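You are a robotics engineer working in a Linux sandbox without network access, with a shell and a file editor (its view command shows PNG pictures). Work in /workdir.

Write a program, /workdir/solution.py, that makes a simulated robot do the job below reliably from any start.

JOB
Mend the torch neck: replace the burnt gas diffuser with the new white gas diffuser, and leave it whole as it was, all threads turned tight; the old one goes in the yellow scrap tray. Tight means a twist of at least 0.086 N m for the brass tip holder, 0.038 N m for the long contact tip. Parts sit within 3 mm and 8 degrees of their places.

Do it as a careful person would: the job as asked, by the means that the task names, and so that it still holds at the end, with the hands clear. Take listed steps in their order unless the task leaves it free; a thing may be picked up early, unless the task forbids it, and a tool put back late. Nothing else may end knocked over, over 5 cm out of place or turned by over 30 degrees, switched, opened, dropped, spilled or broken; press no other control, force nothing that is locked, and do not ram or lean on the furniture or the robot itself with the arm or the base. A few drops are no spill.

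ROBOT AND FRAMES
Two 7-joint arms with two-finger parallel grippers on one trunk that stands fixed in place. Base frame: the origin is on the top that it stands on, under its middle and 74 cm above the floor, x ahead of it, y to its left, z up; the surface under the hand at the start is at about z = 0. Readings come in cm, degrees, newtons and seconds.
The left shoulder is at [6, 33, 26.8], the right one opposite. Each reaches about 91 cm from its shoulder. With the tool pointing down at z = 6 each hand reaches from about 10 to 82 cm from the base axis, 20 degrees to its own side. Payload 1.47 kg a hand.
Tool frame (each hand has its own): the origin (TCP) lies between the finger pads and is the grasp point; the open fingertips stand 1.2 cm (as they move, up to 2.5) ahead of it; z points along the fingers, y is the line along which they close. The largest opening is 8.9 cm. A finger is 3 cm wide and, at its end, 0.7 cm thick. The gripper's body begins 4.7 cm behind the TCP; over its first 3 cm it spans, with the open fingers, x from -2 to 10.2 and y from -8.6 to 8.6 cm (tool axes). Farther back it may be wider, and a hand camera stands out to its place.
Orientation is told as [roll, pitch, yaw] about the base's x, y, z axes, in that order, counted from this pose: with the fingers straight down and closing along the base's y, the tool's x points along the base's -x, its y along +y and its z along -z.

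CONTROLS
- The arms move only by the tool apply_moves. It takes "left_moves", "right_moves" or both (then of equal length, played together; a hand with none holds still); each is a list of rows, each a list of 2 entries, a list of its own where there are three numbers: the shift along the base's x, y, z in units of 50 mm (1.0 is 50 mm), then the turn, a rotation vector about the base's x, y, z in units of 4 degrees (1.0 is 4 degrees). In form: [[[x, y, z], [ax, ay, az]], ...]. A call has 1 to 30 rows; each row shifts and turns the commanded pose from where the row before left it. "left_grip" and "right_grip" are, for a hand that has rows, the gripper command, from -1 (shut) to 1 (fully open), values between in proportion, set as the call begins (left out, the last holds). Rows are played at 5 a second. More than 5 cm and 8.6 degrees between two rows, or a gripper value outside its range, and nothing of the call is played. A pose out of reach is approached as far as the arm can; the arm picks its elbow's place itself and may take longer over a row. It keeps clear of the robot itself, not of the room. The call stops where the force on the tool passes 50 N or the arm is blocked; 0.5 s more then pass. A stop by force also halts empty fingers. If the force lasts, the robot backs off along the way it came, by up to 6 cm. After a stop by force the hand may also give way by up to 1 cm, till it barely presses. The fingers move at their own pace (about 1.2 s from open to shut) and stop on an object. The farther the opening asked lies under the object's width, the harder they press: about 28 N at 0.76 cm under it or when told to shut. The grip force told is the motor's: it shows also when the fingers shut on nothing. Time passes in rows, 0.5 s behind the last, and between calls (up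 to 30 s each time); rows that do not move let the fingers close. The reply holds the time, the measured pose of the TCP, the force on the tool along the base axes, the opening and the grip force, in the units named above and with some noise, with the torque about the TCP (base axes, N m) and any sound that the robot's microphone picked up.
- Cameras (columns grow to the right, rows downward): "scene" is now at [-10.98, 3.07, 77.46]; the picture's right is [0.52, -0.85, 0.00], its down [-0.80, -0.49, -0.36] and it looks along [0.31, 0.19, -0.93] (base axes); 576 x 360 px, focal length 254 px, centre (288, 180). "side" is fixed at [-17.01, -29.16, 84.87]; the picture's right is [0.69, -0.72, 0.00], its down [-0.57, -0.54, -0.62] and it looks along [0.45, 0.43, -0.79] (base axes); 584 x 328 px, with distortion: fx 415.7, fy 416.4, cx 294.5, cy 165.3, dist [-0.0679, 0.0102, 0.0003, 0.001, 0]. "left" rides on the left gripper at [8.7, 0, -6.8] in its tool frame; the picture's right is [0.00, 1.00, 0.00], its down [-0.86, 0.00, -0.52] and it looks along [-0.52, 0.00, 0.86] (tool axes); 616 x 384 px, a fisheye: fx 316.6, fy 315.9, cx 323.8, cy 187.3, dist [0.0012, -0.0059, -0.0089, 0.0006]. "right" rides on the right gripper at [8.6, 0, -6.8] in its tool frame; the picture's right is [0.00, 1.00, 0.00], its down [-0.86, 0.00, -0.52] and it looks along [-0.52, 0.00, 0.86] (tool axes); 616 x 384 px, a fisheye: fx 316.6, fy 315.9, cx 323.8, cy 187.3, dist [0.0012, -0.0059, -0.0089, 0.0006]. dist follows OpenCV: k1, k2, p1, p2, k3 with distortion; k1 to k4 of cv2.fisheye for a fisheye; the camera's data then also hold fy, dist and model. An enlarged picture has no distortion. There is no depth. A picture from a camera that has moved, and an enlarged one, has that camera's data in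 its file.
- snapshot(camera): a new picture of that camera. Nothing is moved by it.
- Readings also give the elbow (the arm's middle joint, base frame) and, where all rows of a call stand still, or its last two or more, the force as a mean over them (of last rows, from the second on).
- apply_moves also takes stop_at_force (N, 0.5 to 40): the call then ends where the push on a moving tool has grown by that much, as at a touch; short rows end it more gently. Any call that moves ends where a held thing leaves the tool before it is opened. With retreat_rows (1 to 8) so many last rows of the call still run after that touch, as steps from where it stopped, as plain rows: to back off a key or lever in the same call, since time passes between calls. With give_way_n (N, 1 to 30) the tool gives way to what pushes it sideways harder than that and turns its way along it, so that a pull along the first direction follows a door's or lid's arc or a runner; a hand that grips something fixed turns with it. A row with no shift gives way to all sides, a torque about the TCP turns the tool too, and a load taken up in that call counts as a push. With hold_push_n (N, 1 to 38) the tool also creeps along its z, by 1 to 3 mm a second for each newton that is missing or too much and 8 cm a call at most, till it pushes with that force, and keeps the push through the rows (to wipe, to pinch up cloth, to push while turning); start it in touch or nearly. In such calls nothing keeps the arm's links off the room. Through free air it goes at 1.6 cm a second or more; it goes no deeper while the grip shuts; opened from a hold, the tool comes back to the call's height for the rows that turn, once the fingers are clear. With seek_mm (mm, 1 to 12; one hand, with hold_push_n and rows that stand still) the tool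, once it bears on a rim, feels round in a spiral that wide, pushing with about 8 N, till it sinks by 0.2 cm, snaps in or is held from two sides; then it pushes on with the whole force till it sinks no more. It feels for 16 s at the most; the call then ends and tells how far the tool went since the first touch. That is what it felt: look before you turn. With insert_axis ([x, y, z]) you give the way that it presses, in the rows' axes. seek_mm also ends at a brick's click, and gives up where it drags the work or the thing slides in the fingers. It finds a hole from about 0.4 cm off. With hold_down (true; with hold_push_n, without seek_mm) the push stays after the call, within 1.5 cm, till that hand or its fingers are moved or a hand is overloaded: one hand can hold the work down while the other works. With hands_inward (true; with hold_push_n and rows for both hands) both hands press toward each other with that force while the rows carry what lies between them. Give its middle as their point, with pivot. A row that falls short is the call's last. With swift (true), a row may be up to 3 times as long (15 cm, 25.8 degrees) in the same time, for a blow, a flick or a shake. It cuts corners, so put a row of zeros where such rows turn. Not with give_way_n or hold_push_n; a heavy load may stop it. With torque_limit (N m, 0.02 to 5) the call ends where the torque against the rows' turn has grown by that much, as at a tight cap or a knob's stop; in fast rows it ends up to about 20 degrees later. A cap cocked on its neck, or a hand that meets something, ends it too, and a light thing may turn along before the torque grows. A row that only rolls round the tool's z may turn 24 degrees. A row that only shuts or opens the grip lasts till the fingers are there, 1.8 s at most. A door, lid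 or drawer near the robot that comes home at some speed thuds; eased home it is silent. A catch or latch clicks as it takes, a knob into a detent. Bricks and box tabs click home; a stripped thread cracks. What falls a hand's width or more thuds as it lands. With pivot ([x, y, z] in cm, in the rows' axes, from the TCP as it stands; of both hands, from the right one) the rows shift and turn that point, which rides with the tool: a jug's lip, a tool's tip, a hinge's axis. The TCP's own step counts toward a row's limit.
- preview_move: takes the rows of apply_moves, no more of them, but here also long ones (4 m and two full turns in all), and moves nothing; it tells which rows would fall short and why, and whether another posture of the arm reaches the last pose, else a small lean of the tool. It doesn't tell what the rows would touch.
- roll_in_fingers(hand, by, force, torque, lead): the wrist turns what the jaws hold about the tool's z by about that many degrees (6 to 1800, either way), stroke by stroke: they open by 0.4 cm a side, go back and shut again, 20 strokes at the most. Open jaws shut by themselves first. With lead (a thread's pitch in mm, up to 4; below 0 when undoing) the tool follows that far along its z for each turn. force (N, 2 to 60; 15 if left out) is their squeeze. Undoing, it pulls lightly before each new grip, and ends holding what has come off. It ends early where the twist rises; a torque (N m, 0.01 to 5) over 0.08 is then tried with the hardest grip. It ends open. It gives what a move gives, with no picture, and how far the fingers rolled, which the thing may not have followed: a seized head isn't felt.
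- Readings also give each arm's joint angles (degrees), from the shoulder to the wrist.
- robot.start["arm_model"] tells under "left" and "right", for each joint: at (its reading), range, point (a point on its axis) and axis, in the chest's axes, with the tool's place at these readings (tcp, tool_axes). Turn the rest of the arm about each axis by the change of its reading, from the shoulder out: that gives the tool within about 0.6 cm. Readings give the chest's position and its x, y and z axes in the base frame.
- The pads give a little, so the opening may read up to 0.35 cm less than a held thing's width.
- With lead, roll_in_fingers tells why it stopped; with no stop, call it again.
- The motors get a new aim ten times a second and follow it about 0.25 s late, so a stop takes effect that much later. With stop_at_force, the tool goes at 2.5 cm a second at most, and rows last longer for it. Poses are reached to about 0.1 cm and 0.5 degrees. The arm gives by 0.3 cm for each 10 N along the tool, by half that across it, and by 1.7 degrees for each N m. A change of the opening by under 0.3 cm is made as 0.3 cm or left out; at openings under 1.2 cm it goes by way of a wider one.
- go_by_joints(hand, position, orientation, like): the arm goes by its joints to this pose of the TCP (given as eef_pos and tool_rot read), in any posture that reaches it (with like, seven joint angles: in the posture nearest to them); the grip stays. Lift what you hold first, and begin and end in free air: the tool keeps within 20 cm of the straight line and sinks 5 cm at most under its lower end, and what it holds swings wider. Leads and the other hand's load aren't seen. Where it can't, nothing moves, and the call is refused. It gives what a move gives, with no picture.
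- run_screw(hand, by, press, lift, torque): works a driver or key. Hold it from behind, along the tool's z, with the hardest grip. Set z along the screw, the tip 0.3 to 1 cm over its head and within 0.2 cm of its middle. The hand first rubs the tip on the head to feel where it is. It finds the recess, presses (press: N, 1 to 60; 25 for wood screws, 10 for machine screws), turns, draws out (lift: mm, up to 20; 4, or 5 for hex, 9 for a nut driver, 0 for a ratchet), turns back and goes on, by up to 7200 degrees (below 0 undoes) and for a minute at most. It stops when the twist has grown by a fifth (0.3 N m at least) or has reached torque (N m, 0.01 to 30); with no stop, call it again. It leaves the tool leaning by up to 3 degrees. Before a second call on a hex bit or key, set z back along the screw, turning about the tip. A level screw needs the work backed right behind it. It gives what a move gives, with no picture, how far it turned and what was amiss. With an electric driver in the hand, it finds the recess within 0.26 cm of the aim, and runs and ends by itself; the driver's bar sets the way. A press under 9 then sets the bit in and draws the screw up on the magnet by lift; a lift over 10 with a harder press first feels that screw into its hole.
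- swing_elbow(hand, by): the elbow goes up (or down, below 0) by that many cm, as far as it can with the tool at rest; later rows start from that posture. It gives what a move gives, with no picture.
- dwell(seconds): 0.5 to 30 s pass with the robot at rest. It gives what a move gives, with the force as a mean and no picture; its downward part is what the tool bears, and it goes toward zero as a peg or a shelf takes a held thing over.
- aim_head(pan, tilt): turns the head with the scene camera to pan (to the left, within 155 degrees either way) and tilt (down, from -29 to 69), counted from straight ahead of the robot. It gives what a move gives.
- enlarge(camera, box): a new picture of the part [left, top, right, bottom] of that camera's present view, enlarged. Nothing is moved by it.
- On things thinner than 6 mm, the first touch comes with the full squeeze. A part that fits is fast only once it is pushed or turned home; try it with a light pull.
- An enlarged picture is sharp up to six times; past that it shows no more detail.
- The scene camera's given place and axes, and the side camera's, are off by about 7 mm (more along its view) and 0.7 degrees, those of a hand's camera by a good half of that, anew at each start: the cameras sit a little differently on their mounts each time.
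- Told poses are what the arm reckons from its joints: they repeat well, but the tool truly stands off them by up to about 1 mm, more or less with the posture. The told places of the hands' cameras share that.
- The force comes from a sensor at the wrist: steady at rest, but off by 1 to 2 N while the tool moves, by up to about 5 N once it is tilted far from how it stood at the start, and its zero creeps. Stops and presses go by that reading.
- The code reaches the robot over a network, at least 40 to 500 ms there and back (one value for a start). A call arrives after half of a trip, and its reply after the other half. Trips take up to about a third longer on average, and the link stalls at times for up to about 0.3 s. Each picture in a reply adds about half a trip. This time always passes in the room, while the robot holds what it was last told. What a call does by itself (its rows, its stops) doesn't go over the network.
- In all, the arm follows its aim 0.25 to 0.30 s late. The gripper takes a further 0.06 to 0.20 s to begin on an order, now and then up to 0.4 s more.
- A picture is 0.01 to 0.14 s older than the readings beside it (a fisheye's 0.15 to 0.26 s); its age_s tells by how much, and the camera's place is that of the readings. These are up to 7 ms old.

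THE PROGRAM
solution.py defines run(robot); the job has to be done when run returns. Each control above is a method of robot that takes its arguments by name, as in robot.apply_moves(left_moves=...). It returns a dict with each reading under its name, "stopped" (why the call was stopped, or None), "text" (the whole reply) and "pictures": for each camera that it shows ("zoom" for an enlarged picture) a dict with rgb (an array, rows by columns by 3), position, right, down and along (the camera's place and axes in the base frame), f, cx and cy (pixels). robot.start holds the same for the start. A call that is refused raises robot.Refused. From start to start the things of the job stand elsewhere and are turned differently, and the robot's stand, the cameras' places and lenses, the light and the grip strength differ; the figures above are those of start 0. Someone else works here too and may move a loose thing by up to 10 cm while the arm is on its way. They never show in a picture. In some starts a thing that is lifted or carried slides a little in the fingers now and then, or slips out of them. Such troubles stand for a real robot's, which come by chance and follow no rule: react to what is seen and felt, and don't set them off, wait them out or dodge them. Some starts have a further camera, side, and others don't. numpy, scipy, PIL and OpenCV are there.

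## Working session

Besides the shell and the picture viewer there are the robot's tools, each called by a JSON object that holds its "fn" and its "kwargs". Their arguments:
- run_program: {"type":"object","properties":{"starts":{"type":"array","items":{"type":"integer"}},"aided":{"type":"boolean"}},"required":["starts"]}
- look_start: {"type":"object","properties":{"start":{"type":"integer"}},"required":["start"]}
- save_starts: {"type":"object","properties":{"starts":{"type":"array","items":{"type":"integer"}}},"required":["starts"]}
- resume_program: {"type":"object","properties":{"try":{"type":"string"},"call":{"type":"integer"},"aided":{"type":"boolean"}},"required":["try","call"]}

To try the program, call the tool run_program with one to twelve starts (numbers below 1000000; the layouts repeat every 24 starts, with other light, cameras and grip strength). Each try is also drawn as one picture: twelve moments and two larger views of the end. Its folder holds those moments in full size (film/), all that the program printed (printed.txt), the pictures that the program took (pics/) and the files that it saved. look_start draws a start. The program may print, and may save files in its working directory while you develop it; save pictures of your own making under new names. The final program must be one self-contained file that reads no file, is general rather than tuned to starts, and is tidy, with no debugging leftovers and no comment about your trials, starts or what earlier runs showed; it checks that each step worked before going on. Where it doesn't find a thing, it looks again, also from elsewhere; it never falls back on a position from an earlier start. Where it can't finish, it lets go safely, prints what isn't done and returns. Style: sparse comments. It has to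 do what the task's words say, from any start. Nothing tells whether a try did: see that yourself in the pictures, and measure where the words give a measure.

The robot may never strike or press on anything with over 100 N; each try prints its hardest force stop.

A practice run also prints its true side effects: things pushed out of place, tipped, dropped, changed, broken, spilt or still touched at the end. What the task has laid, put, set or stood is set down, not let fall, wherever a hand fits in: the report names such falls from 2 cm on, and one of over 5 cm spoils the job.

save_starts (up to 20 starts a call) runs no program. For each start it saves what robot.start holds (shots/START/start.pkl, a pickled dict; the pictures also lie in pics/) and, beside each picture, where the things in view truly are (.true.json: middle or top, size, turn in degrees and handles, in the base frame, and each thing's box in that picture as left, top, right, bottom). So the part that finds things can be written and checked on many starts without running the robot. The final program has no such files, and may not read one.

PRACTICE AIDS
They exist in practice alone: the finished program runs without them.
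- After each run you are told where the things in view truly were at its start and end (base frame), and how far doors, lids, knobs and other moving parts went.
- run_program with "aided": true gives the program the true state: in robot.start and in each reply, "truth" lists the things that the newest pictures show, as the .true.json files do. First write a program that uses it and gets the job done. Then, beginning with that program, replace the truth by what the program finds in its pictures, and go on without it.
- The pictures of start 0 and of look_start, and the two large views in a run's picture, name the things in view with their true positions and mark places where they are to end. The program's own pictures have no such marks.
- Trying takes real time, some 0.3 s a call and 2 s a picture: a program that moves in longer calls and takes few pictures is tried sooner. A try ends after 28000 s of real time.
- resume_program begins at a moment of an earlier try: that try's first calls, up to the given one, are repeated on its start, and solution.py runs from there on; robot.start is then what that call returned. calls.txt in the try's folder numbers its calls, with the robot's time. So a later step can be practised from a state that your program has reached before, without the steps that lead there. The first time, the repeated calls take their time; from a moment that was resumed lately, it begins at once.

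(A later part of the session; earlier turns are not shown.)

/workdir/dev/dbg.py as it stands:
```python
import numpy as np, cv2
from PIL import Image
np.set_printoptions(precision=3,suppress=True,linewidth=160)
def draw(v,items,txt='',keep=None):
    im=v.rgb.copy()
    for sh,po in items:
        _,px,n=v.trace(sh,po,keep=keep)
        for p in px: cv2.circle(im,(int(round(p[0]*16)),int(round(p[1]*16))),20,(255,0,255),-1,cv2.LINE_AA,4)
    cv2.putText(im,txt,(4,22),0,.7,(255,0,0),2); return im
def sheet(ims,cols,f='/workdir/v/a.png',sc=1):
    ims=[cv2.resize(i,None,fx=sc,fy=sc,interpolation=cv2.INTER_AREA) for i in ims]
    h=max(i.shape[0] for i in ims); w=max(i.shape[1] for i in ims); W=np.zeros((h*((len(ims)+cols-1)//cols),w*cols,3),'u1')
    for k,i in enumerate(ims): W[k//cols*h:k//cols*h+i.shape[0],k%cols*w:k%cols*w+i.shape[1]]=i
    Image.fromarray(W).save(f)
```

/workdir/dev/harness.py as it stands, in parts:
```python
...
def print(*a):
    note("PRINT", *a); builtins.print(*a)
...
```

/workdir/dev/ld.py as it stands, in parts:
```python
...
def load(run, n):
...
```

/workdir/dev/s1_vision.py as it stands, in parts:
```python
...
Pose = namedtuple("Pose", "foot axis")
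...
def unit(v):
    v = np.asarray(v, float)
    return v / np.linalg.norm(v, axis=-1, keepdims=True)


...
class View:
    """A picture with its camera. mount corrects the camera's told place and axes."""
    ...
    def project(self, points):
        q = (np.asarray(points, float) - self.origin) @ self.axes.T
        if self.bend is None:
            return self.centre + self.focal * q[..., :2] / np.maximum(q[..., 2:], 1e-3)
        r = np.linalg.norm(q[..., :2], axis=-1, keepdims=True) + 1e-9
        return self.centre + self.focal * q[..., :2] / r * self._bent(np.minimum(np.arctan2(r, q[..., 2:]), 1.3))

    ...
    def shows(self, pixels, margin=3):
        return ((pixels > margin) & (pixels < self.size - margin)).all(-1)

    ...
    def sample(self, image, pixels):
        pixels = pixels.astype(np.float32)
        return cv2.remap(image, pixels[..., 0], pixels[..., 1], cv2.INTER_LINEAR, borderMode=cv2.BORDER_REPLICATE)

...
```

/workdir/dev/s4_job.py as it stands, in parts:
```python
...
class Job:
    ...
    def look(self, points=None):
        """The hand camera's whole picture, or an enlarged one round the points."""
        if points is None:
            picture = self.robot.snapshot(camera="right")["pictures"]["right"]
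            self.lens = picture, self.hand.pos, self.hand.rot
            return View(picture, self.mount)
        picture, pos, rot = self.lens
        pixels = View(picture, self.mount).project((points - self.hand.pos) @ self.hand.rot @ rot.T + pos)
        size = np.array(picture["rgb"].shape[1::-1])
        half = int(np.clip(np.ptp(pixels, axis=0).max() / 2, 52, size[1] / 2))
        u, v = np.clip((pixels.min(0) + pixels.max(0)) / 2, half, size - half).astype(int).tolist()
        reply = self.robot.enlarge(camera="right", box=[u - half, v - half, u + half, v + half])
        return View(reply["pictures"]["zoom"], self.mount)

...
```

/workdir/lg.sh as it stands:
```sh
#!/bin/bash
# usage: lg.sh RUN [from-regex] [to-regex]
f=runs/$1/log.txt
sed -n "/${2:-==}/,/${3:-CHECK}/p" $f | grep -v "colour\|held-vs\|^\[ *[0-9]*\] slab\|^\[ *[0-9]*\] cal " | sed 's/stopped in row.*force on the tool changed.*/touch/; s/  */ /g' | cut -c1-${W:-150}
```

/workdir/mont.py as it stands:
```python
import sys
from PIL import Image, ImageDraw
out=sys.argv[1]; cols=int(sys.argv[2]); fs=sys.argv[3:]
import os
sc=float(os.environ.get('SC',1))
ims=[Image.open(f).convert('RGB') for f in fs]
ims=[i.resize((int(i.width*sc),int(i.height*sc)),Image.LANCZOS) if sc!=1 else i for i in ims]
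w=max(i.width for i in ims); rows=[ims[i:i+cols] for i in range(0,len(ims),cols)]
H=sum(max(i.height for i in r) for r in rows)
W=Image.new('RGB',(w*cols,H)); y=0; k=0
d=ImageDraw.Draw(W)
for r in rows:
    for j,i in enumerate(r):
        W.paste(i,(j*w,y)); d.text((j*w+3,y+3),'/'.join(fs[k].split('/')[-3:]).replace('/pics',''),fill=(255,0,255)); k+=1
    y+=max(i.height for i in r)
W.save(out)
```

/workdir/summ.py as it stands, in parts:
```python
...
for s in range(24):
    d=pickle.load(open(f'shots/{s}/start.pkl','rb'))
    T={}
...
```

{"fn": "run_program", "kwargs": {"starts": [25,27,30,36,43,46], "aided": true}}

```text
start 25: the program crashed; ended at 51 s after 22 calls; force stops 0; side effects: none; picture: runs/026_start25/film.png
truly, at the start (base frame, cm): white gas diffuser middle [28.6, 15.2, 1.9], turned -93.0 degrees; long contact tip middle [24.5, -2.0, 12.9], turned -90.0 degrees; push-on nozzle middle [24.5, -2.0, 10.5], turned -90.0 degrees; scrap tray top [25.9, -17.6, 0.4], turned -110.0 degrees; leaflet middle [48.4, -2.9, 12.8], turned -86.0 degrees; spares board middle [28.6, 15.2, 0.9], turned -93.0 degrees; yellow scrap tray middle [25.9, -17.6, 1.4], turned -110.0 degrees; torch neck stand middle [24.5, -2.0, 5.6], turned -90.0 degrees
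truly, at the end (base frame, cm): white gas diffuser middle [28.6, 15.2, 1.9], turned -93.0 degrees; long contact tip middle [24.5, -2.0, 12.9], turned -90.0 degrees; push-on nozzle middle [24.5, -2.0, 10.5], turned -90.0 degrees; scrap tray top [25.9, -17.6, 0.4], turned -110.0 degrees; blanket weight middle [32.3, 68.5, 2.3], turned -90.0 degrees; blanket weight middle [25.1, 69.3, 2.3], turned -90.0 degrees; blanket weight middle [17.8, 68.5, 2.3], turned -90.0 degrees; weight rack middle [21.5, 77.5, 0.9], turned -90.0 degrees; orange spatter blanket middle [24.5, 48.9, 2.3], its own corners [[22.6, 50.0, 0.1], [19.7, 35.6, 2.7], [24.0, 47.9, 6.7], [31.9, 64.5, 0.6]], 24% lying open; blanket weight middle [10.6, 69.3, 2.3], turned -90.0 degrees
Stopped: cannot find the blue stand or the spares board or the yellow tray. Not done: find the neck, the tray and the spares board; pull off the nozzle; unscrew the tip holder; lift off the washer; put the burnt diffuser in the tray; fit the new diffuser; fit the washer; screw the tip holder tight; turn the contact tip tight; push on the nozzle.
Traceback (most recent call last):
  File "solution.py", line 1324, in run
    final_report(job)  # dbg
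    ~~~~~~~~~~~~^^^^^
  File "solution.py", line 1396, in final_report
    t = TRUTH[n]; e = np.array(t["centre"]) - [S[0], S[1], z]
        ~~~~~^^^
KeyError: 'brass tip holder'

start 27: the program ran to its end; ended at 266 s after 184 calls; force stops 0; side effects: none; picture: runs/026_start27/film.png
truly, at the start (base frame, cm): white gas diffuser middle [26.0, 25.8, 1.9], turned -79.0 degrees; long contact tip middle [24.5, 8.0, 12.9], turned -90.0 degrees; push-on nozzle middle [24.5, 8.0, 10.5], turned -90.0 degrees; scrap tray top [23.8, -8.2, 0.4], turned -91.0 degrees; leaflet middle [49.9, 8.5, 12.8], turned -83.0 degrees; spares board middle [26.0, 25.8, 0.9], turned -79.0 degrees; contact tip box middle [53.5, 40.0, 1.4], turned -90.0 degrees; torch neck stand middle [24.5, 8.0, 5.6], turned -90.0 degrees; yellow scrap tray middle [23.8, -8.2, 1.4], turned -91.0 degrees; gas nozzle box middle [61.5, 40.0, 1.8], turned -90.0 degrees; orange spatter blanket middle [24.5, 58.9, 2.3], its own corners [[22.6, 60.0, 0.1], [19.7, 45.6, 2.7], [24.0, 57.9, 6.7], [31.9, 74.5, 0.6]], 24% lying open
truly, at the end (base frame, cm): white gas diffuser middle [26.0, 25.8, 1.9], turned -79.0 degrees; red insulating washer middle [24.5, 8.0, 10.0], turned -90.0 degrees; brass tip holder middle [24.5, 8.0, 11.1], turned -90.0 degrees; long contact tip middle [24.5, 8.0, 12.9], turned -90.0 degrees; push-on nozzle middle [37.8, -26.3, 1.4], turned -17.0 degrees; burnt gas diffuser middle [24.5, 8.0, 8.7], turned -90.0 degrees; scrap tray top [23.8, -8.2, 0.4], turned -91.0 degrees; torch neck stand middle [24.5, 8.0, 5.6], turned -90.0 degrees; yellow scrap tray middle [23.8, -8.2, 1.4], turned -91.0 degrees; leaflet middle [49.9, 8.5, 12.8], turned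 -83.0 degrees; orange spatter blanket middle [24.5, 58.9, 2.3], its own corners [[22.6, 60.0, 0.1], [19.7, 45.6, 2.7], [24.0, 57.9, 6.7], [31.9, 74.5, 0.6]], 24% lying open; blanket weight middle [32.4, 78.5, 2.3], turned -90.0 degrees; blanket weight middle [25.1, 79.3, 2.3], turned -90.0 degrees; spares board middle [26.0, 25.8, 0.9], turned -79.0 degrees; blanket weight middle [17.9, 78.5, 2.3], turned -90.0 degrees
Trying again: the nozzle slipped out of the fingers.
Stopped: cannot find the nozzle. Not done: pull off the nozzle; unscrew the tip holder; lift off the washer; put the burnt diffuser in the tray; fit the new diffuser; fit the washer; screw the tip holder tight; turn the contact tip tight; push on the nozzle.
CHECK [('push-on nozzle', [13.3, -34.3, -9.1], 90), ('white gas diffuser', [1.5, 17.8, -6.8], 0)] [ 0.7 16.2  7.3] t 265.9 pics 68 drops 0

start 30: the program ran to its end; ended at 176 s after 121 calls; force stops 0; side effects: none; picture: runs/026_start30/film.png
truly, at the start (base frame, cm): white gas diffuser middle [23.4, 17.0, 1.9], turned -124.0 degrees; long contact tip middle [24.5, -2.0, 12.9], turned -90.0 degrees; push-on nozzle middle [24.5, -2.0, 10.5], turned -90.0 degrees; scrap tray top [26.1, -20.2, 0.4], turned -92.0 degrees; yellow scrap tray middle [26.1, -20.2, 1.4], turned -92.0 degrees; leaflet middle [49.4, -1.7, 12.8], turned -107.0 degrees; torch neck stand middle [24.5, -2.0, 5.6], turned -90.0 degrees; spares board middle [23.4, 17.0, 0.9], turned -124.0 degrees; contact tip box middle [53.5, 30.0, 1.4], turned -90.0 degrees
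truly, at the end (base frame, cm): white gas diffuser middle [23.4, 17.0, 1.9], turned -124.0 degrees; red insulating washer middle [24.5, -2.0, 10.0], turned -90.0 degrees; brass tip holder middle [24.5, -2.0, 11.1], turned -90.0 degrees; long contact tip middle [24.5, -2.0, 12.9], turned -90.0 degrees; push-on nozzle middle [38.8, -22.2, 1.4], turned -97.0 degrees; burnt gas diffuser middle [24.5, -2.0, 8.7], turned -90.0 degrees; scrap tray top [26.1, -20.2, 0.4], turned -92.0 degrees; torch neck stand middle [24.5, -2.0, 5.6], turned -90.0 degrees; yellow scrap tray middle [26.1, -20.2, 1.4], turned -92.0 degrees; leaflet middle [49.5, -1.7, 12.8], turned -107.0 degrees; blanket weight middle [32.3, 68.5, 2.3], turned -90.0 degrees; blanket weight middle [25.1, 69.3, 2.3], turned -90.0 degrees; blanket weight middle [17.8, 68.5, 2.3], turned -90.0 degrees; spares board middle [23.4, 17.0, 0.9], turned -124.0 degrees; weight rack middle [21.5, 77.5, 0.9], turned -90.0 degrees; orange spatter blanket middle [24.5, 48.9, 2.3], its own corners [[22.6, 50.0, 0.1], [19.7, 35.6, 2.7], [24.0, 47.9, 6.7], [31.9, 64.5, 0.6]], 24% lying open
Trying again: the nozzle slipped out of the fingers.
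Trying again: found no way to take the nozzle.
Trying again: found no way to take the nozzle.
Trying again: found no way to take the nozzle.
Trying again: found no way to take the nozzle.
Trying again: found no way to take the nozzle.
Trying again: found no way to take the nozzle.
Trying again: found no way to take the nozzle.
Stopped: too many setbacks with the nozzle. Not done: pull off the nozzle; unscrew the tip holder; lift off the washer; put the burnt diffuser in the tray; fit the new diffuser; fit the washer; screw the tip holder tight; turn the contact tip tight; push on the nozzle.
CHECK [('push-on nozzle', [14.3, -20.2, -9.1], 90), ('white gas diffuser', [-1.1, 19.0, -6.8], 0)] [-1.6 18.2  7.3] t 176.1 pics 30 drops 1

start 36: the program ran to its end; ended at 206 s after 157 calls; force stops 0; side effects: none; picture: runs/026_start36/film.png
truly, at the start (base frame, cm): white gas diffuser middle [22.5, 21.2, 1.9], turned -101.0 degrees; long contact tip middle [24.5, 3.0, 12.9], turned -90.0 degrees; push-on nozzle middle [24.5, 3.0, 10.5], turned -90.0 degrees; scrap tray top [23.4, -13.5, 0.4], turned -111.0 degrees; leaflet middle [44.6, -0.3, 12.8], turned -98.0 degrees; spares board middle [22.5, 21.2, 0.9], turned -101.0 degrees; torch neck stand middle [24.5, 3.0, 5.6], turned -90.0 degrees; contact tip box middle [53.5, 35.0, 1.4], turned -90.0 degrees; yellow scrap tray middle [23.4, -13.5, 1.4], turned -111.0 degrees
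truly, at the end (base frame, cm): white gas diffuser middle [22.5, 21.2, 1.9], turned -101.0 degrees; red insulating washer middle [24.5, 3.0, 10.0], turned -90.0 degrees; brass tip holder middle [24.5, 3.0, 11.1], turned -90.0 degrees; long contact tip middle [24.5, 3.0, 12.9], turned -90.0 degrees; push-on nozzle middle [29.1, -7.1, 2.7], turned -157.0 degrees; burnt gas diffuser middle [24.5, 3.0, 8.7], turned -90.0 degrees; scrap tray top [23.2, -14.0, 0.4], turned -112.0 degrees; leaflet middle [44.6, -0.3, 12.8], turned -98.0 degrees; torch neck stand middle [24.5, 3.0, 5.6], turned -90.0 degrees; yellow scrap tray middle [23.2, -14.0, 1.4], turned -112.0 degrees; blanket weight middle [32.4, 73.5, 2.3], turned -90.0 degrees; blanket weight middle [25.1, 74.3, 2.3], turned -90.0 degrees; orange spatter blanket middle [24.5, 53.9, 2.3], its own corners [[22.6, 55.0, 0.1], [19.7, 40.6, 2.7], [24.0, 52.9, 6.7], [31.9, 69.5, 0.6]], 24% lying open; spares board middle [22.5, 21.2, 0.9], turned -101.0 degrees; blanket weight middle [17.9, 73.5, 2.3], turned -90.0 degrees; weight rack middle [21.5, 82.5, 0.9], turned -90.0 degrees
Trying again: the nozzle slipped out of the fingers.
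Stopped: cannot find the nozzle. Not done: pull off the nozzle; unscrew the tip holder; lift off the washer; put the burnt diffuser in the tray; fit the new diffuser; fit the washer; screw the tip holder tight; turn the contact tip tight; push on the nozzle.
CHECK [('push-on nozzle', [4.6, -10.1, -7.8], 69), ('white gas diffuser', [-2.0, 18.2, -6.8], 0)] [ 1.3 17.   7.3] t 206.1 pics 62 drops 1

start 43: the program ran to its end; ended at 923 s after 490 calls; force stops 0; side effects: none; picture: runs/026_start43/film.png
truly, at the start (base frame, cm): white gas diffuser middle [25.1, 13.6, 1.9], turned -95.0 degrees; long contact tip middle [24.5, -2.0, 12.9], turned -90.0 degrees; push-on nozzle middle [24.5, -2.0, 10.5], turned -90.0 degrees; scrap tray top [24.0, -21.7, 0.4], turned -52.0 degrees; leaflet middle [47.8, -6.7, 12.8], turned -83.0 degrees; spares board middle [25.1, 13.6, 0.9], turned -95.0 degrees; yellow scrap tray middle [24.0, -21.7, 1.4], turned -52.0 degrees; torch neck stand middle [24.5, -2.0, 5.6], turned -90.0 degrees; contact tip box middle [53.5, 30.0, 1.4], turned -90.0 degrees
truly, at the end (base frame, cm): white gas diffuser middle [24.5, -1.9, 8.7], turned -87.0 degrees; long contact tip middle [24.5, -2.0, 12.9], turned -133.0 degrees; push-on nozzle middle [24.5, -2.0, 10.5], turned -147.0 degrees; burnt gas diffuser middle [24.6, -21.2, 1.4], turned -136.0 degrees; scrap tray top [24.0, -21.7, 0.4], turned -52.0 degrees; torch neck stand middle [24.5, -2.0, 5.6], turned -90.0 degrees; leaflet middle [47.8, -6.7, 12.8], turned -83.0 degrees; yellow scrap tray middle [24.0, -21.7, 1.4], turned -52.0 degrees; blanket weight middle [32.4, 68.5, 2.3], turned -90.0 degrees; blanket weight middle [25.1, 69.3, 2.3], turned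 -90.0 degrees; spares board middle [25.1, 13.7, 0.9], turned -95.0 degrees; blanket weight middle [17.9, 68.5, 2.3], turned -90.0 degrees; weight rack middle [21.5, 77.5, 0.9], turned -90.0 degrees; orange spatter blanket middle [24.5, 48.9, 2.3], its own corners [[22.6, 50.0, 0.1], [19.7, 35.6, 2.7], [24.0, 47.9, 6.7], [31.9, 64.5, 0.6]], 24% lying open; blanket weight middle [10.6, 69.3, 2.3], turned -90.0 degrees
Trying again: the nozzle slipped out of the fingers.
Trying again: the nozzle slipped out of the fingers.
Done: the new diffuser is in the neck and the burnt one in the tray.
CHECK ok [0.6 0.5 0. ] t 922.2 pics 98 drops 2

start 46: the program ran to its end; ended at 245 s after 152 calls; force stops 0; side effects: none; picture: runs/026_start46/film.png
truly, at the start (base frame, cm): white gas diffuser middle [26.8, 11.9, 1.9], turned -93.0 degrees; long contact tip middle [24.5, -7.0, 12.9], turned -90.0 degrees; push-on nozzle middle [24.5, -7.0, 10.5], turned -90.0 degrees; scrap tray top [23.6, -28.3, 0.4], turned -82.0 degrees; leaflet middle [49.3, -11.7, 12.8], turned -96.0 degrees; spares board middle [26.8, 11.9, 0.9], turned -93.0 degrees; torch neck stand middle [24.5, -7.0, 5.6], turned -90.0 degrees; yellow scrap tray middle [23.6, -28.3, 1.4], turned -82.0 degrees; contact tip box middle [53.5, 25.0, 1.4], turned -90.0 degrees; gas nozzle box middle [61.5, 25.0, 1.8], turned -90.0 degrees
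truly, at the end (base frame, cm): white gas diffuser middle [26.8, 11.9, 1.9], turned -93.0 degrees; red insulating washer middle [24.5, -7.0, 10.0], turned -90.0 degrees; brass tip holder middle [24.5, -7.0, 11.1], turned -90.0 degrees; long contact tip middle [24.5, -7.0, 12.9], turned -90.0 degrees; push-on nozzle middle [26.3, -19.2, 2.6], turned -45.0 degrees; burnt gas diffuser middle [24.5, -7.0, 8.7], turned -90.0 degrees; scrap tray top [23.5, -29.0, 0.4], turned -84.0 degrees; torch neck stand middle [24.5, -7.0, 5.6], turned -90.0 degrees; yellow scrap tray middle [23.5, -29.0, 1.4], turned -84.0 degrees; leaflet middle [49.3, -11.7, 12.8], turned -96.0 degrees; blanket weight middle [32.4, 63.5, 2.3], turned -90.0 degrees; blanket weight middle [25.1, 64.3, 2.3], turned -90.0 degrees; blanket weight middle [17.9, 63.5, 2.3], turned -90.0 degrees; weight rack middle [21.5, 72.5, 0.9], turned -90.0 degrees; spares board middle [26.8, 11.9, 0.9], turned -93.0 degrees; blanket weight middle [10.6, 64.3, 2.3], turned -90.0 degrees
Trying again: the nozzle slipped out of the fingers.
Stopped: cannot find the nozzle. Not done: pull off the nozzle; unscrew the tip holder; lift off the washer; put the burnt diffuser in the tray; fit the new diffuser; fit the washer; screw the tip holder tight; turn the contact tip tight; push on the nozzle.
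CHECK [('push-on nozzle', [1.8, -12.2, -7.9], 71), ('white gas diffuser', [2.3, 18.9, -6.8], 0)] [ 1.  22.   7.3] t 244.2 pics 62 drops 1
```

```bash
cd /workdir; head -20 runs/026_start25/log.txt | cut -c1-150; SC=0.7 python3 mont.py v/a.png 3 $(ls runs/026_start25/pics/*right.png | sed -n '2,4p') $(ls runs/026_start27/pics/*right.png | sed -n '2,4p'); ./lg.sh 026_start27 "pull off" | head -40
```

```text
[  0] == find the neck, the tray and the spares board 0.00
[  0] left [ 44.9 -35.4 -66.9  94.9 -32.6  99.1   0.6] 8.20
[  4] slab blue stand []
[  4] slab spares board []
[  4] slab yellow tray []
[  5] slab blue stand []
[  5] slab spares board []
[  5] slab yellow tray []
[  6] slab blue stand []
[  6] slab spares board []
[  6] slab yellow tray []
[  7] slab blue stand []
[  7] slab spares board []
[  7] slab yellow tray []
[  8] slab blue stand []
[  8] slab spares board []
[  8] slab yellow tray []
[  9] slab blue stand []
[  9] slab spares board []
[  9] slab yellow tray []
[ 12] == pull off the nozzle 48.10
[ 13] on neck nozzle [ 0.066 0.004 -0.069] [-0.004 -0.001 1. ] 0.90
[ 13] found nozzle [24.5, 8.0, 10.5] [ 0.06 0.11 -0.07] tilt 0 0
[ 13] closed nozzle 2.76 [-0.3 -0.9 0.1]
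[ 13] ['heard: pop']
[ 13] PRINT Trying again: the nozzle slipped out of the fingers.
[ 13] search nozzle [ 37.551 -26.299 4.861]
[ 14] candidates [[33.1, -26.4, 1.0], [24.7, 13.7, 1.0], [36.0, -68.1, 1.0], [74.5, -16.6, 1.0], [23.4, -73.5, 1.0], [-11.4, -36.1, 1.0], [-51.1, -57.
[ 15] recognise nozzle [ 33.119 -26.421 1. ] [ 30.43 -25.97 0.93]^[ 0.25 -0.96 0.12] 0.47
[ 16] recognise nozzle [24.726 13.668 1. ] [31.39 15.34 2.97]^[-1. -0.06 -0.03] 0.33
[ 17] recognise nozzle [ 35.996 -68.086 1. ] [ 35.15 -64.76 0. ]^[0. 0. 1.] 0.00
[ 18] recognise nozzle [ 31.444 -29.812 1.391] [ 30.39 -28.42 0. ]^[0. 0. 1.] 0.00
[ 19] candidates [[33.3, -26.6, 1.0], [-45.0, -9.0, 1.0], [-55.7, -7.4, 1.0], [-53.0, -101.0, 1.0], [-55.0, -117.5, 1.0]]
[ 20] recognise nozzle [ 33.276 -26.64 1. ] [ 36.96 -25.26 1.36]^[-0.97 -0.24 -0.02] 0.54
[ 21] recognise nozzle [ 33.082 -26.225 1.288] [ 36.96 -25.26 1.27]^[-0.97 -0.23 -0.03] 0.72
[ 22] two views nozzle [ 36.92 -25.35 1.26]^[-0.98 -0.2 0. ] 0.72
[ 22] found nozzle [33.0, -26.2, 1.4] [-0. 0.05 -0.14] tilt 90 90
[ 23] confirm nozzle [0.06 0.007 0.005] 0.84
[ 24] confirm nozzle [-0.022 -0.025 0.006] 0.84
[ 24] closed nozzle 2.68 [0.2 0.6 0.4]
[ 25] held nozzle [-0.031 -0.006 0.009] [1. 0.005 0.002] 0.79 | [-0.034 -0.006 0.012] [1. 0.005 0.002] 0.80
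[ 25] set down nozzle [ 0.173 0.116 -0.143] [-0.3 -0.1 0.6]
[ 26] recognise nozzle [ 37.677 -26.135 1.238] [ 38.99 -22.22 1.18]^[-0.28 -0.96 -0.03] 0.33
[ 26] search nozzle [ 38.897 -22.325 1.246]
[ 27] candidates [[37.8, -26.1, 1.0], [24.7, 14.0, 1.0], [23.3, -68.4, 1.0], [32.4, -74.1, 1.0], [-16.2, -34.9, 1.0], [21.7, -92.8, 1.0], [-53.6, -53.
[ 28] recognise nozzle [ 37.834 -26.146 1. ] [ 38.76 -22.33 1.2 ]^[-0.27 -0.96 0.04] 0.45
[ 29] recognise nozzle [24.659 13.976 1. ] [31.39 15.23 2.94]^[-1. -0.06 -0.03] 0.37
[ 30] recognise nozzle [ 23.293 -68.416 1. ] [ 23.37 -65.07 0. ]^[0. 0. 1.] 0.00
[ 31] recognise nozzle [ 37.685 -26.178 1.353] [ 38.87 -22.41 1.16]^[-0.28 -0.96 0.02] 0.38
[ 32] candidates [[38.0, -26.5, 1.0], [-15.3, -19.2, 1.0], [-23.7, -13.7, 1.0], [-42.9, -12.0, 1.0], [-45.5, -17.3, 1.0], [-53.4, -7.1, 1.0], [-52.8, 
[ 33] recognise nozzle [ 37.996 -26.542 1. ] [ 38.8 -22.23 1.28]^[-0.26 -0.97 -0.01] 0.43
[ 34] recognise nozzle [ 37.772 -26.1 1.245] [ 38.83 -22.41 1.17]^[-0.28 -0.96 0.01] 0.39
[ 35] candidates [[26.5, 11.7, 1.0], [73.7, -96.6, 1.0], [-18.1, -84.1, 1.0], [-24.6, -83.0, 1.0], [-25.5, -89.2, 1.0], [76.2, -107.8, 1.0], [88.8, -1
[ 36] recognise nozzle [26.506 11.695 1. ] [18.47 11.91 2.79]^[ 1. -0.01 0.03] 0.73
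[ 37] recognise nozzle [22.464 11.853 2.914] [18.23 13.09 3.16]^[1. 0.01 0.05] 0.38
[ 38] candidates [[37.6, -25.7, 1.0], [26.3, 6.0, 1.0], [0.2, -66.8, 1.0], [90.1, -65.8, 1.0], [93.8, -62.4, 1.0], [-9.5, -77.6, 1.0]]
[ 39] recognise nozzle [ 37.552 -25.748 1. ] [ 36.14 -22.75 0. ]^[0. 0. 1.] 0.00
[ 40] recognise nozzle [26.282 5.993 1. ] [18.51 8.54 2.61]^[1. 0. 0.01] 0.54
[ 41] recognise nozzle [ 0.231 -66.759 1. ] [ 5.18 -59.2 8.09]^[ 0.03 -0. -1. ] 0.45
[ 42] recognise nozzle [22.507 8.542 2.633] [20.9 8.29 1.5 ]^[0. 0. 1.] 0.00
```

View /workdir/v/a.png

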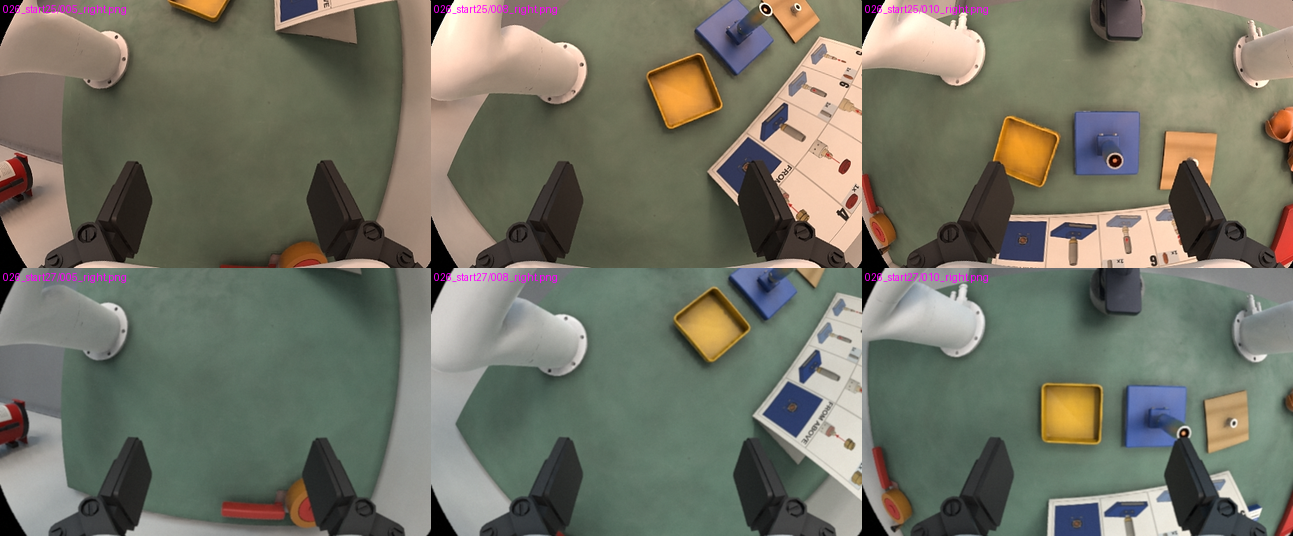

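```bash
cd /workdir; cat > dev/t1.py <<'E'
from ld import *
ims=[]
for a in sys.argv[2:]:
    run,n=a.split(':'); n=int(n); run=run if '_' in run else last.split('_')[0]+'_start'+run; last=run
    v,j,m=load(run,n); items=[]
    for l in open(f'runs/{run}/log.txt'):
        k=re.match(r'\[ *%d\] +(recognise|two views) ([a-z ]+?) (?:\[.*?\] )?\[([^\]]*)\]\^\[([^\]]*)\] ([0-9.]+)'%n,l)
        if k:
            P={p.name:p for p in(S.NOZZLE,S.HOLDER,S.WASHER,S.OLD,S.NEW)}
            items=[(P[k[2]],S.Pose(np.array(k[3].split(),float),S.unit(np.array(k[4].split(),float))))]; sh=k[5]
    ims.append(draw(v,items,f'{run[4:]} {n} {sh if items else ""}'))
sheet(ims,int(sys.argv[1]),sc=float(__import__('os').environ.get('SC',.6)))
E
./lg.sh 026_start36 "slipped" | head -12; ./lg.sh 026_start46 "slipped" | head -12;  ./lg.sh 026_start30 "slipped" | head -16; python3 dev/t1.py 4 026_start27:15 27:20 27:21 27:26 27:28 27:36 36:15 36:16 46:15 46:16 30:15 30:16
```

```text
[ 13] PRINT Trying again: the nozzle slipped out of the fingers.
[ 13] search nozzle [27.809 -6.042 11.315]
[ 14] candidates [[28.1, -7.6, 1.0], [26.9, 5.4, 1.0], [21.5, -19.1, 1.0], [-21.4, -72.2, 1.0], [-21.1, -84.5, 1.0], [74.4, 75.4, 1.0], [74.4, -94.9, 
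[ 15] recognise nozzle [28.125 -7.593 1. ] [28.36 -3.06 1.9 ]^[ 0.24 -0.97 0.01] 0.54
[ 16] recognise nozzle [26.896 5.393 1. ] [24.46 1.04 2.96]^[0. 1. 0.02] 0.33
[ 17] recognise nozzle [ 21.481 -19.072 1. ] [ 24.19 -19.17 1.24]^[-0.92 0.39 0.05] 0.33
[ 18] recognise nozzle [29.335 -6.936 1.96 ] [ 31.16 -10.52 1.59]^[-0.36 0.93 -0.05] 0.38
[ 19] candidates [[27.1, -7.6, 1.0], [21.4, -19.0, 1.0], [24.7, 9.7, 1.0], [-49.9, -53.2, 1.0], [-53.3, -49.1, 1.0], [-50.3, -57.1, 1.0], [1.1, -127.3
[ 20] recognise nozzle [27.147 -7.644 1. ] [22.62 -9.22 1.61]^[ 0.93 -0.38 -0.03] 0.37
[ 21] recognise nozzle [ 21.375 -18.989 1. ] [ 27.03 -19.65 1.7 ]^[-0.92 0.38 -0.04] 0.50
[ 22] recognise nozzle [24.746 9.719 1. ] [23.9 1.66 1.38]^[ 0.12 0.99 -0.01] 0.33
[ 23] recognise nozzle [ 23.341 -18.118 1.527] [ 25.01 -19.95 1.83]^[0.37 0.93 0.01] 0.32
[ 13] PRINT Trying again: the nozzle slipped out of the fingers.
[ 13] search nozzle [ 27.371 -16.527 7.234]
[ 14] candidates [[24.8, -21.2, 1.0], [24.4, -2.7, 1.0], [23.8, -33.8, 1.0], [70.8, -16.9, 1.0], [82.8, -21.9, 1.0], [-56.8, -53.4, 1.0], [-4.4, -119.
[ 15] recognise nozzle [ 24.807 -21.164 1. ] [ 25.86 -14.71 1.27]^[ 0.11 -0.99 0.01] 0.47
[ 16] recognise nozzle [24.393 -2.655 1. ] [24.37 -4.83 1.5 ]^[0. 0. 1.] 0.00
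[ 17] recognise nozzle [ 23.775 -33.82 1. ] [ 29.33 -32.7 1.9 ]^[-0.99 -0.11 -0. ] 0.31
[ 18] recognise nozzle [ 70.822 -16.946 1. ] [ 67.44 -17.36 0. ]^[0. 0. 1.] 0.00
[ 19] recognise nozzle [ 26.288 -18.689 1.302] [ 25.16 -17.11 0. ]^[0. 0. 1.] 0.00
[ 20] candidates [[25.2, -20.6, 1.0], [26.5, -7.6, 1.0], [24.1, -34.0, 1.0], [-21.1, -83.4, 1.0], [76.5, -103.5, 1.0]]
[ 21] recognise nozzle [ 25.197 -20.613 1. ] [ 25.57 -24.34 1.32]^[-1. -0.09 0.02] 0.41
[ 22] recognise nozzle [26.493 -7.627 1. ] [28.66 -9.12 2.65]^[-0.01 1. 0.03] 0.38
[ 23] recognise nozzle [ 24.122 -34.023 1. ] [ 26.58 -31.44 1.3 ]^[-0.99 -0.11 0.03] 0.61
[ 13] PRINT Trying again: the nozzle slipped out of the fingers.
[ 13] search nozzle [ 35.004 -24.218 8.674]
[ 14] candidates [[38.9, -22.1, 1.0], [64.3, -25.7, 1.0], [24.4, 3.9, 1.0], [65.1, -28.5, 1.0], [69.2, -17.1, 1.0], [33.4, -68.3, 1.0], [25.4, -68.4, 
[ 15] recognise nozzle [ 38.895 -22.083 1. ] [ 34.92 -21.63 1.5 ]^[ 0.99 -0.11 -0.01] 0.72
[ 16] recognise nozzle [ 38.894 -22.074 1.474] [ 34.94 -21.7 1.31]^[ 0.99 -0.11 0. ] 0.60
[ 17] two views nozzle [ 34.96 -21.69 1.29]^[ 0.99 -0.11 0. ] 0.59
[ 17] found nozzle [38.8, -22.2, 1.4] [ 0.14 0.07 -0.11] tilt 90 90
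[ 17] PRINT Trying again: found no way to take the nozzle.
[ 18] recognise nozzle [ 38.938 -22.135 1.291] [ 35. -21.68 1.31]^[ 0.99 -0.11 0. ] 0.64
[ 19] two views nozzle [ 34.98 -21.7 1.35]^[ 0.99 -0.11 0. ] 0.73
[ 19] found nozzle [38.8, -22.2, 1.4] [ 0.15 0.05 -0.05] tilt 90 90
[ 19] PRINT Trying again: found no way to take the nozzle.
[ 20] recognise nozzle [ 38.951 -22.152 1.347] [ 34.93 -21.7 1.44]^[ 0.99 -0.11 -0.01] 0.69
[ 21] two views nozzle [ 34.98 -21.72 1.27]^[ 0.99 -0.11 0.01] 0.52
[ 21] found nozzle [38.8, -22.2, 1.4] [ 0.15 0.04 -0.1 ] tilt 90 90
[ 21] PRINT Trying again: found no way to take the nozzle.
```

View /workdir/v/a.png

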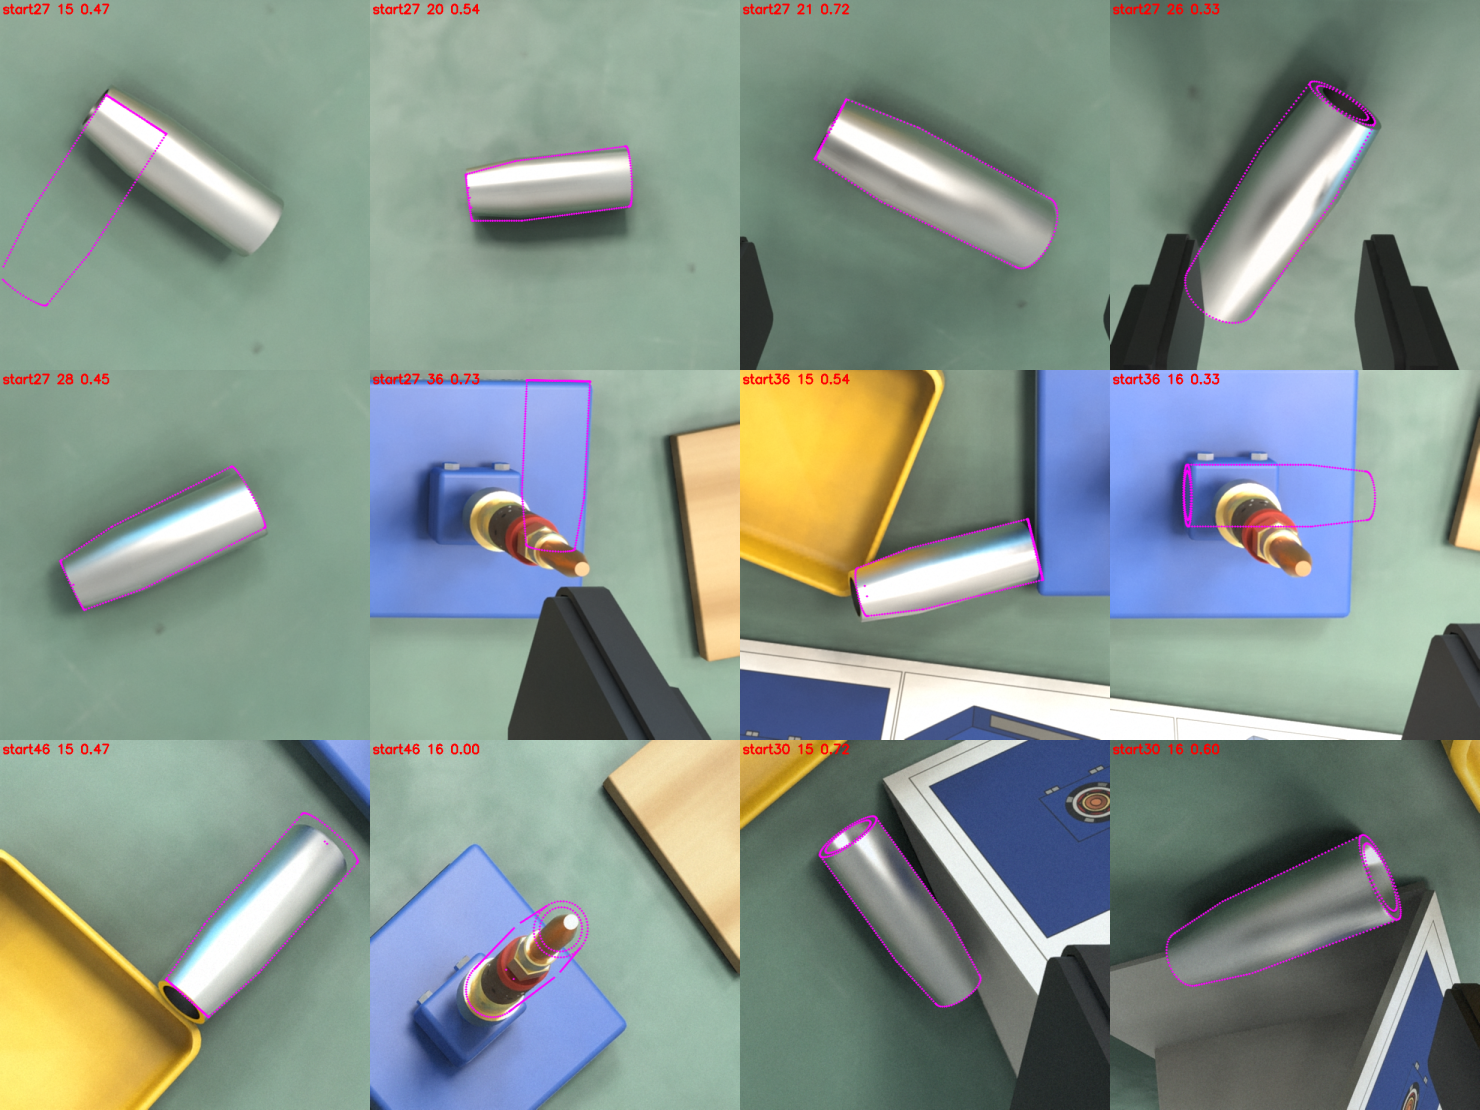

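{"fn": "save_starts", "kwargs": {"starts": [24,25,26,27,28,29,30,31,32,33,34,35,36,37,38,39,40,41,42,43]}}

```text
shots/24: start.pkl, pics/000_scene.true.json, pics/000_right.true.json, pics/000_left.true.json, pics/000_side.true.json
shots/25: start.pkl, pics/000_scene.true.json, pics/000_right.true.json, pics/000_left.true.json, pics/000_side.true.json
shots/26: start.pkl, pics/000_scene.true.json, pics/000_right.true.json, pics/000_left.true.json, pics/000_side.true.json
shots/27: start.pkl, pics/000_scene.true.json, pics/000_right.true.json, pics/000_left.true.json, pics/000_side.true.json
shots/28: start.pkl, pics/000_scene.true.json, pics/000_right.true.json, pics/000_left.true.json, pics/000_side.true.json
shots/29: start.pkl, pics/000_scene.true.json, pics/000_right.true.json, pics/000_left.true.json, pics/000_side.true.json
shots/30: start.pkl, pics/000_scene.true.json, pics/000_right.true.json, pics/000_left.true.json, pics/000_side.true.json
shots/31: start.pkl, pics/000_scene.true.json, pics/000_right.true.json, pics/000_left.true.json, pics/000_side.true.json
shots/32: start.pkl, pics/000_scene.true.json, pics/000_right.true.json, pics/000_left.true.json, pics/000_side.true.json
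shots/33: start.pkl, pics/000_scene.true.json, pics/000_right.true.json, pics/000_left.true.json, pics/000_side.true.json
shots/34: start.pkl, pics/000_scene.true.json, pics/000_right.true.json, pics/000_left.true.json, pics/000_side.true.json
shots/35: start.pkl, pics/000_scene.true.json, pics/000_right.true.json, pics/000_left.true.json, pics/000_side.true.json
shots/36: start.pkl, pics/000_scene.true.json, pics/000_right.true.json, pics/000_left.true.json, pics/000_side.true.json
shots/37: start.pkl, pics/000_scene.true.json, pics/000_right.true.json, pics/000_left.true.json, pics/000_side.true.json
shots/38: start.pkl, pics/000_scene.true.json, pics/000_right.true.json, pics/000_left.true.json, pics/000_side.true.json
shots/39: start.pkl, pics/000_scene.true.json, pics/000_right.true.json, pics/000_left.true.json, pics/000_side.true.json
shots/40: start.pkl, pics/000_scene.true.json, pics/000_right.true.json, pics/000_left.true.json, pics/000_side.true.json
shots/41: start.pkl, pics/000_scene.true.json, pics/000_right.true.json, pics/000_left.true.json, pics/000_side.true.json
shots/42: start.pkl, pics/000_scene.true.json, pics/000_right.true.json, pics/000_left.true.json, pics/000_side.true.json
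shots/43: start.pkl, pics/000_scene.true.json, pics/000_right.true.json, pics/000_left.true.json, pics/000_side.true.json
```

{"fn": "save_starts", "kwargs": {"starts": [44,45,46,47,48,49,50,51,52,53,54,55,56,57,58,59,60,61,62,63]}}

```text
shots/44: start.pkl, pics/000_scene.true.json, pics/000_right.true.json, pics/000_left.true.json, pics/000_side.true.json
shots/45: start.pkl, pics/000_scene.true.json, pics/000_right.true.json, pics/000_left.true.json, pics/000_side.true.json
shots/46: start.pkl, pics/000_scene.true.json, pics/000_right.true.json, pics/000_left.true.json, pics/000_side.true.json
shots/47: start.pkl, pics/000_scene.true.json, pics/000_right.true.json, pics/000_left.true.json, pics/000_side.true.json
shots/48: start.pkl, pics/000_scene.true.json, pics/000_right.true.json, pics/000_left.true.json, pics/000_side.true.json
shots/49: start.pkl, pics/000_scene.true.json, pics/000_right.true.json, pics/000_left.true.json, pics/000_side.true.json
shots/50: start.pkl, pics/000_scene.true.json, pics/000_right.true.json, pics/000_left.true.json, pics/000_side.true.json
shots/51: start.pkl, pics/000_scene.true.json, pics/000_right.true.json, pics/000_left.true.json, pics/000_side.true.json
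shots/52: start.pkl, pics/000_scene.true.json, pics/000_right.true.json, pics/000_left.true.json, pics/000_side.true.json
shots/53: start.pkl, pics/000_scene.true.json, pics/000_right.true.json, pics/000_left.true.json, pics/000_side.true.json
shots/54: start.pkl, pics/000_scene.true.json, pics/000_right.true.json, pics/000_left.true.json, pics/000_side.true.json
shots/55: start.pkl, pics/000_scene.true.json, pics/000_right.true.json, pics/000_left.true.json, pics/000_side.true.json
shots/56: start.pkl, pics/000_scene.true.json, pics/000_right.true.json, pics/000_left.true.json, pics/000_side.true.json
shots/57: start.pkl, pics/000_scene.true.json, pics/000_right.true.json, pics/000_left.true.json, pics/000_side.true.json
shots/58: start.pkl, pics/000_scene.true.json, pics/000_right.true.json, pics/000_left.true.json, pics/000_side.true.json
shots/59: start.pkl, pics/000_scene.true.json, pics/000_right.true.json, pics/000_left.true.json, pics/000_side.true.json
shots/60: start.pkl, pics/000_scene.true.json, pics/000_right.true.json, pics/000_left.true.json, pics/000_side.true.json
shots/61: start.pkl, pics/000_scene.true.json, pics/000_right.true.json, pics/000_left.true.json, pics/000_side.true.json
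shots/62: start.pkl, pics/000_scene.true.json, pics/000_right.true.json, pics/000_left.true.json, pics/000_side.true.json
shots/63: start.pkl, pics/000_scene.true.json, pics/000_right.true.json, pics/000_left.true.json, pics/000_side.true.json
```

{"fn": "save_starts", "kwargs": {"starts": [64,65,66,67,68,69,70,71,72,73,74,75,76,77,78,79,80,81,82,83]}}

```text
shots/64: start.pkl, pics/000_scene.true.json, pics/000_right.true.json, pics/000_left.true.json, pics/000_side.true.json
shots/65: start.pkl, pics/000_scene.true.json, pics/000_right.true.json, pics/000_left.true.json, pics/000_side.true.json
shots/66: start.pkl, pics/000_scene.true.json, pics/000_right.true.json, pics/000_left.true.json, pics/000_side.true.json
shots/67: start.pkl, pics/000_scene.true.json, pics/000_right.true.json, pics/000_left.true.json, pics/000_side.true.json
shots/68: start.pkl, pics/000_scene.true.json, pics/000_right.true.json, pics/000_left.true.json, pics/000_side.true.json
shots/69: start.pkl, pics/000_scene.true.json, pics/000_right.true.json, pics/000_left.true.json, pics/000_side.true.json
shots/70: start.pkl, pics/000_scene.true.json, pics/000_right.true.json, pics/000_left.true.json, pics/000_side.true.json
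shots/71: start.pkl, pics/000_scene.true.json, pics/000_right.true.json, pics/000_left.true.json, pics/000_side.true.json
shots/72: start.pkl, pics/000_scene.true.json, pics/000_right.true.json, pics/000_left.true.json, pics/000_side.true.json
shots/73: start.pkl, pics/000_scene.true.json, pics/000_right.true.json, pics/000_left.true.json, pics/000_side.true.json
shots/74: start.pkl, pics/000_scene.true.json, pics/000_right.true.json, pics/000_left.true.json, pics/000_side.true.json
shots/75: start.pkl, pics/000_scene.true.json, pics/000_right.true.json, pics/000_left.true.json, pics/000_side.true.json
shots/76: start.pkl, pics/000_scene.true.json, pics/000_right.true.json, pics/000_left.true.json, pics/000_side.true.json
shots/77: start.pkl, pics/000_scene.true.json, pics/000_right.true.json, pics/000_left.true.json, pics/000_side.true.json
shots/78: start.pkl, pics/000_scene.true.json, pics/000_right.true.json, pics/000_left.true.json, pics/000_side.true.json
shots/79: start.pkl, pics/000_scene.true.json, pics/000_right.true.json, pics/000_left.true.json, pics/000_side.true.json
shots/80: start.pkl, pics/000_scene.true.json, pics/000_right.true.json, pics/000_left.true.json, pics/000_side.true.json
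shots/81: start.pkl, pics/000_scene.true.json, pics/000_right.true.json, pics/000_left.true.json, pics/000_side.true.json
shots/82: start.pkl, pics/000_scene.true.json, pics/000_right.true.json, pics/000_left.true.json, pics/000_side.true.json
shots/83: start.pkl, pics/000_scene.true.json, pics/000_right.true.json, pics/000_left.true.json, pics/000_side.true.json
```

```bash
cd /workdir; cat > dev/t3.py <<'E'
from ld import *
import cv2
rows=[];ims=[]
for s in range(84):
    d=pickle.load(open(f'shots/{s}/start.pkl','rb')); v=S.View(d['pictures']['right'],np.zeros(6))
    d0=json.load(open(f'shots/{s%24}/pics/000_right.true.json'))
    light=np.log(cv2.GaussianBlur(v.rgb.astype(np.float32),(0,0),1)+4); tint=light[...,[0,2,1]]-light[...,1:2]*np.float32([1,1,0])
    # mat: between the bases
    pts=np.array([[x,y,0] for x in np.arange(8,16,.5) for y in np.arange(-15,15,.5)]); px=v.project(pts); px=px[v.shows(px)]
    mat=np.median(v.sample(tint,px[None])[0],0)
    rows.append((s,*mat,v.grain,v.focal[0])); ims.append(v.rgb)
R=np.array(rows); print(R.min(0),R.max(0),R.mean(0),R.std(0),sep='\n')
pick=[]
for c in(1,2,3,4): o=np.argsort(R[:,c]); print(c,R[o[:4],0],R[o[:4],c],R[o[-4:],0],R[o[-4:],c]); pick+=[o[0],o[1],o[-1],o[-2]]
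for i in pick: cv2.putText(ims[i],str(i),(5,40),0,1.3,(255,0,255),3)
sheet([ims[i] for i in pick],4,sc=.55)
E
python3 dev/t3.py
```

```text
Traceback (most recent call last):
  File "/workdir/dev/t3.py", line 10, in <module>
    mat=np.median(v.sample(tint,px[None])[0],0)
                  ~~~~~~~~^^^^^^^^^^^^^^^
  File "/workdir/solution.py", line 186, in sample
    return cv2.remap(image, pixels[..., 0], pixels[..., 1], cv2.INTER_LINEAR, borderMode=cv2.BORDER_REPLICATE)
           ~~~~~~~~~^^^^^^^^^^^^^^^^^^^^^^^^^^^^^^^^^^^^^^^^^^^^^^^^^^^^^^^^^^^^^^^^^^^^^^^^^^^^^^^^^^^^^^^^^^
cv2.error: OpenCV(4.12.0) /io/opencv/modules/imgproc/src/imgwarp.cpp:1703: error: (-215:Assertion failed) !_map1.empty() in function 'remap'
```

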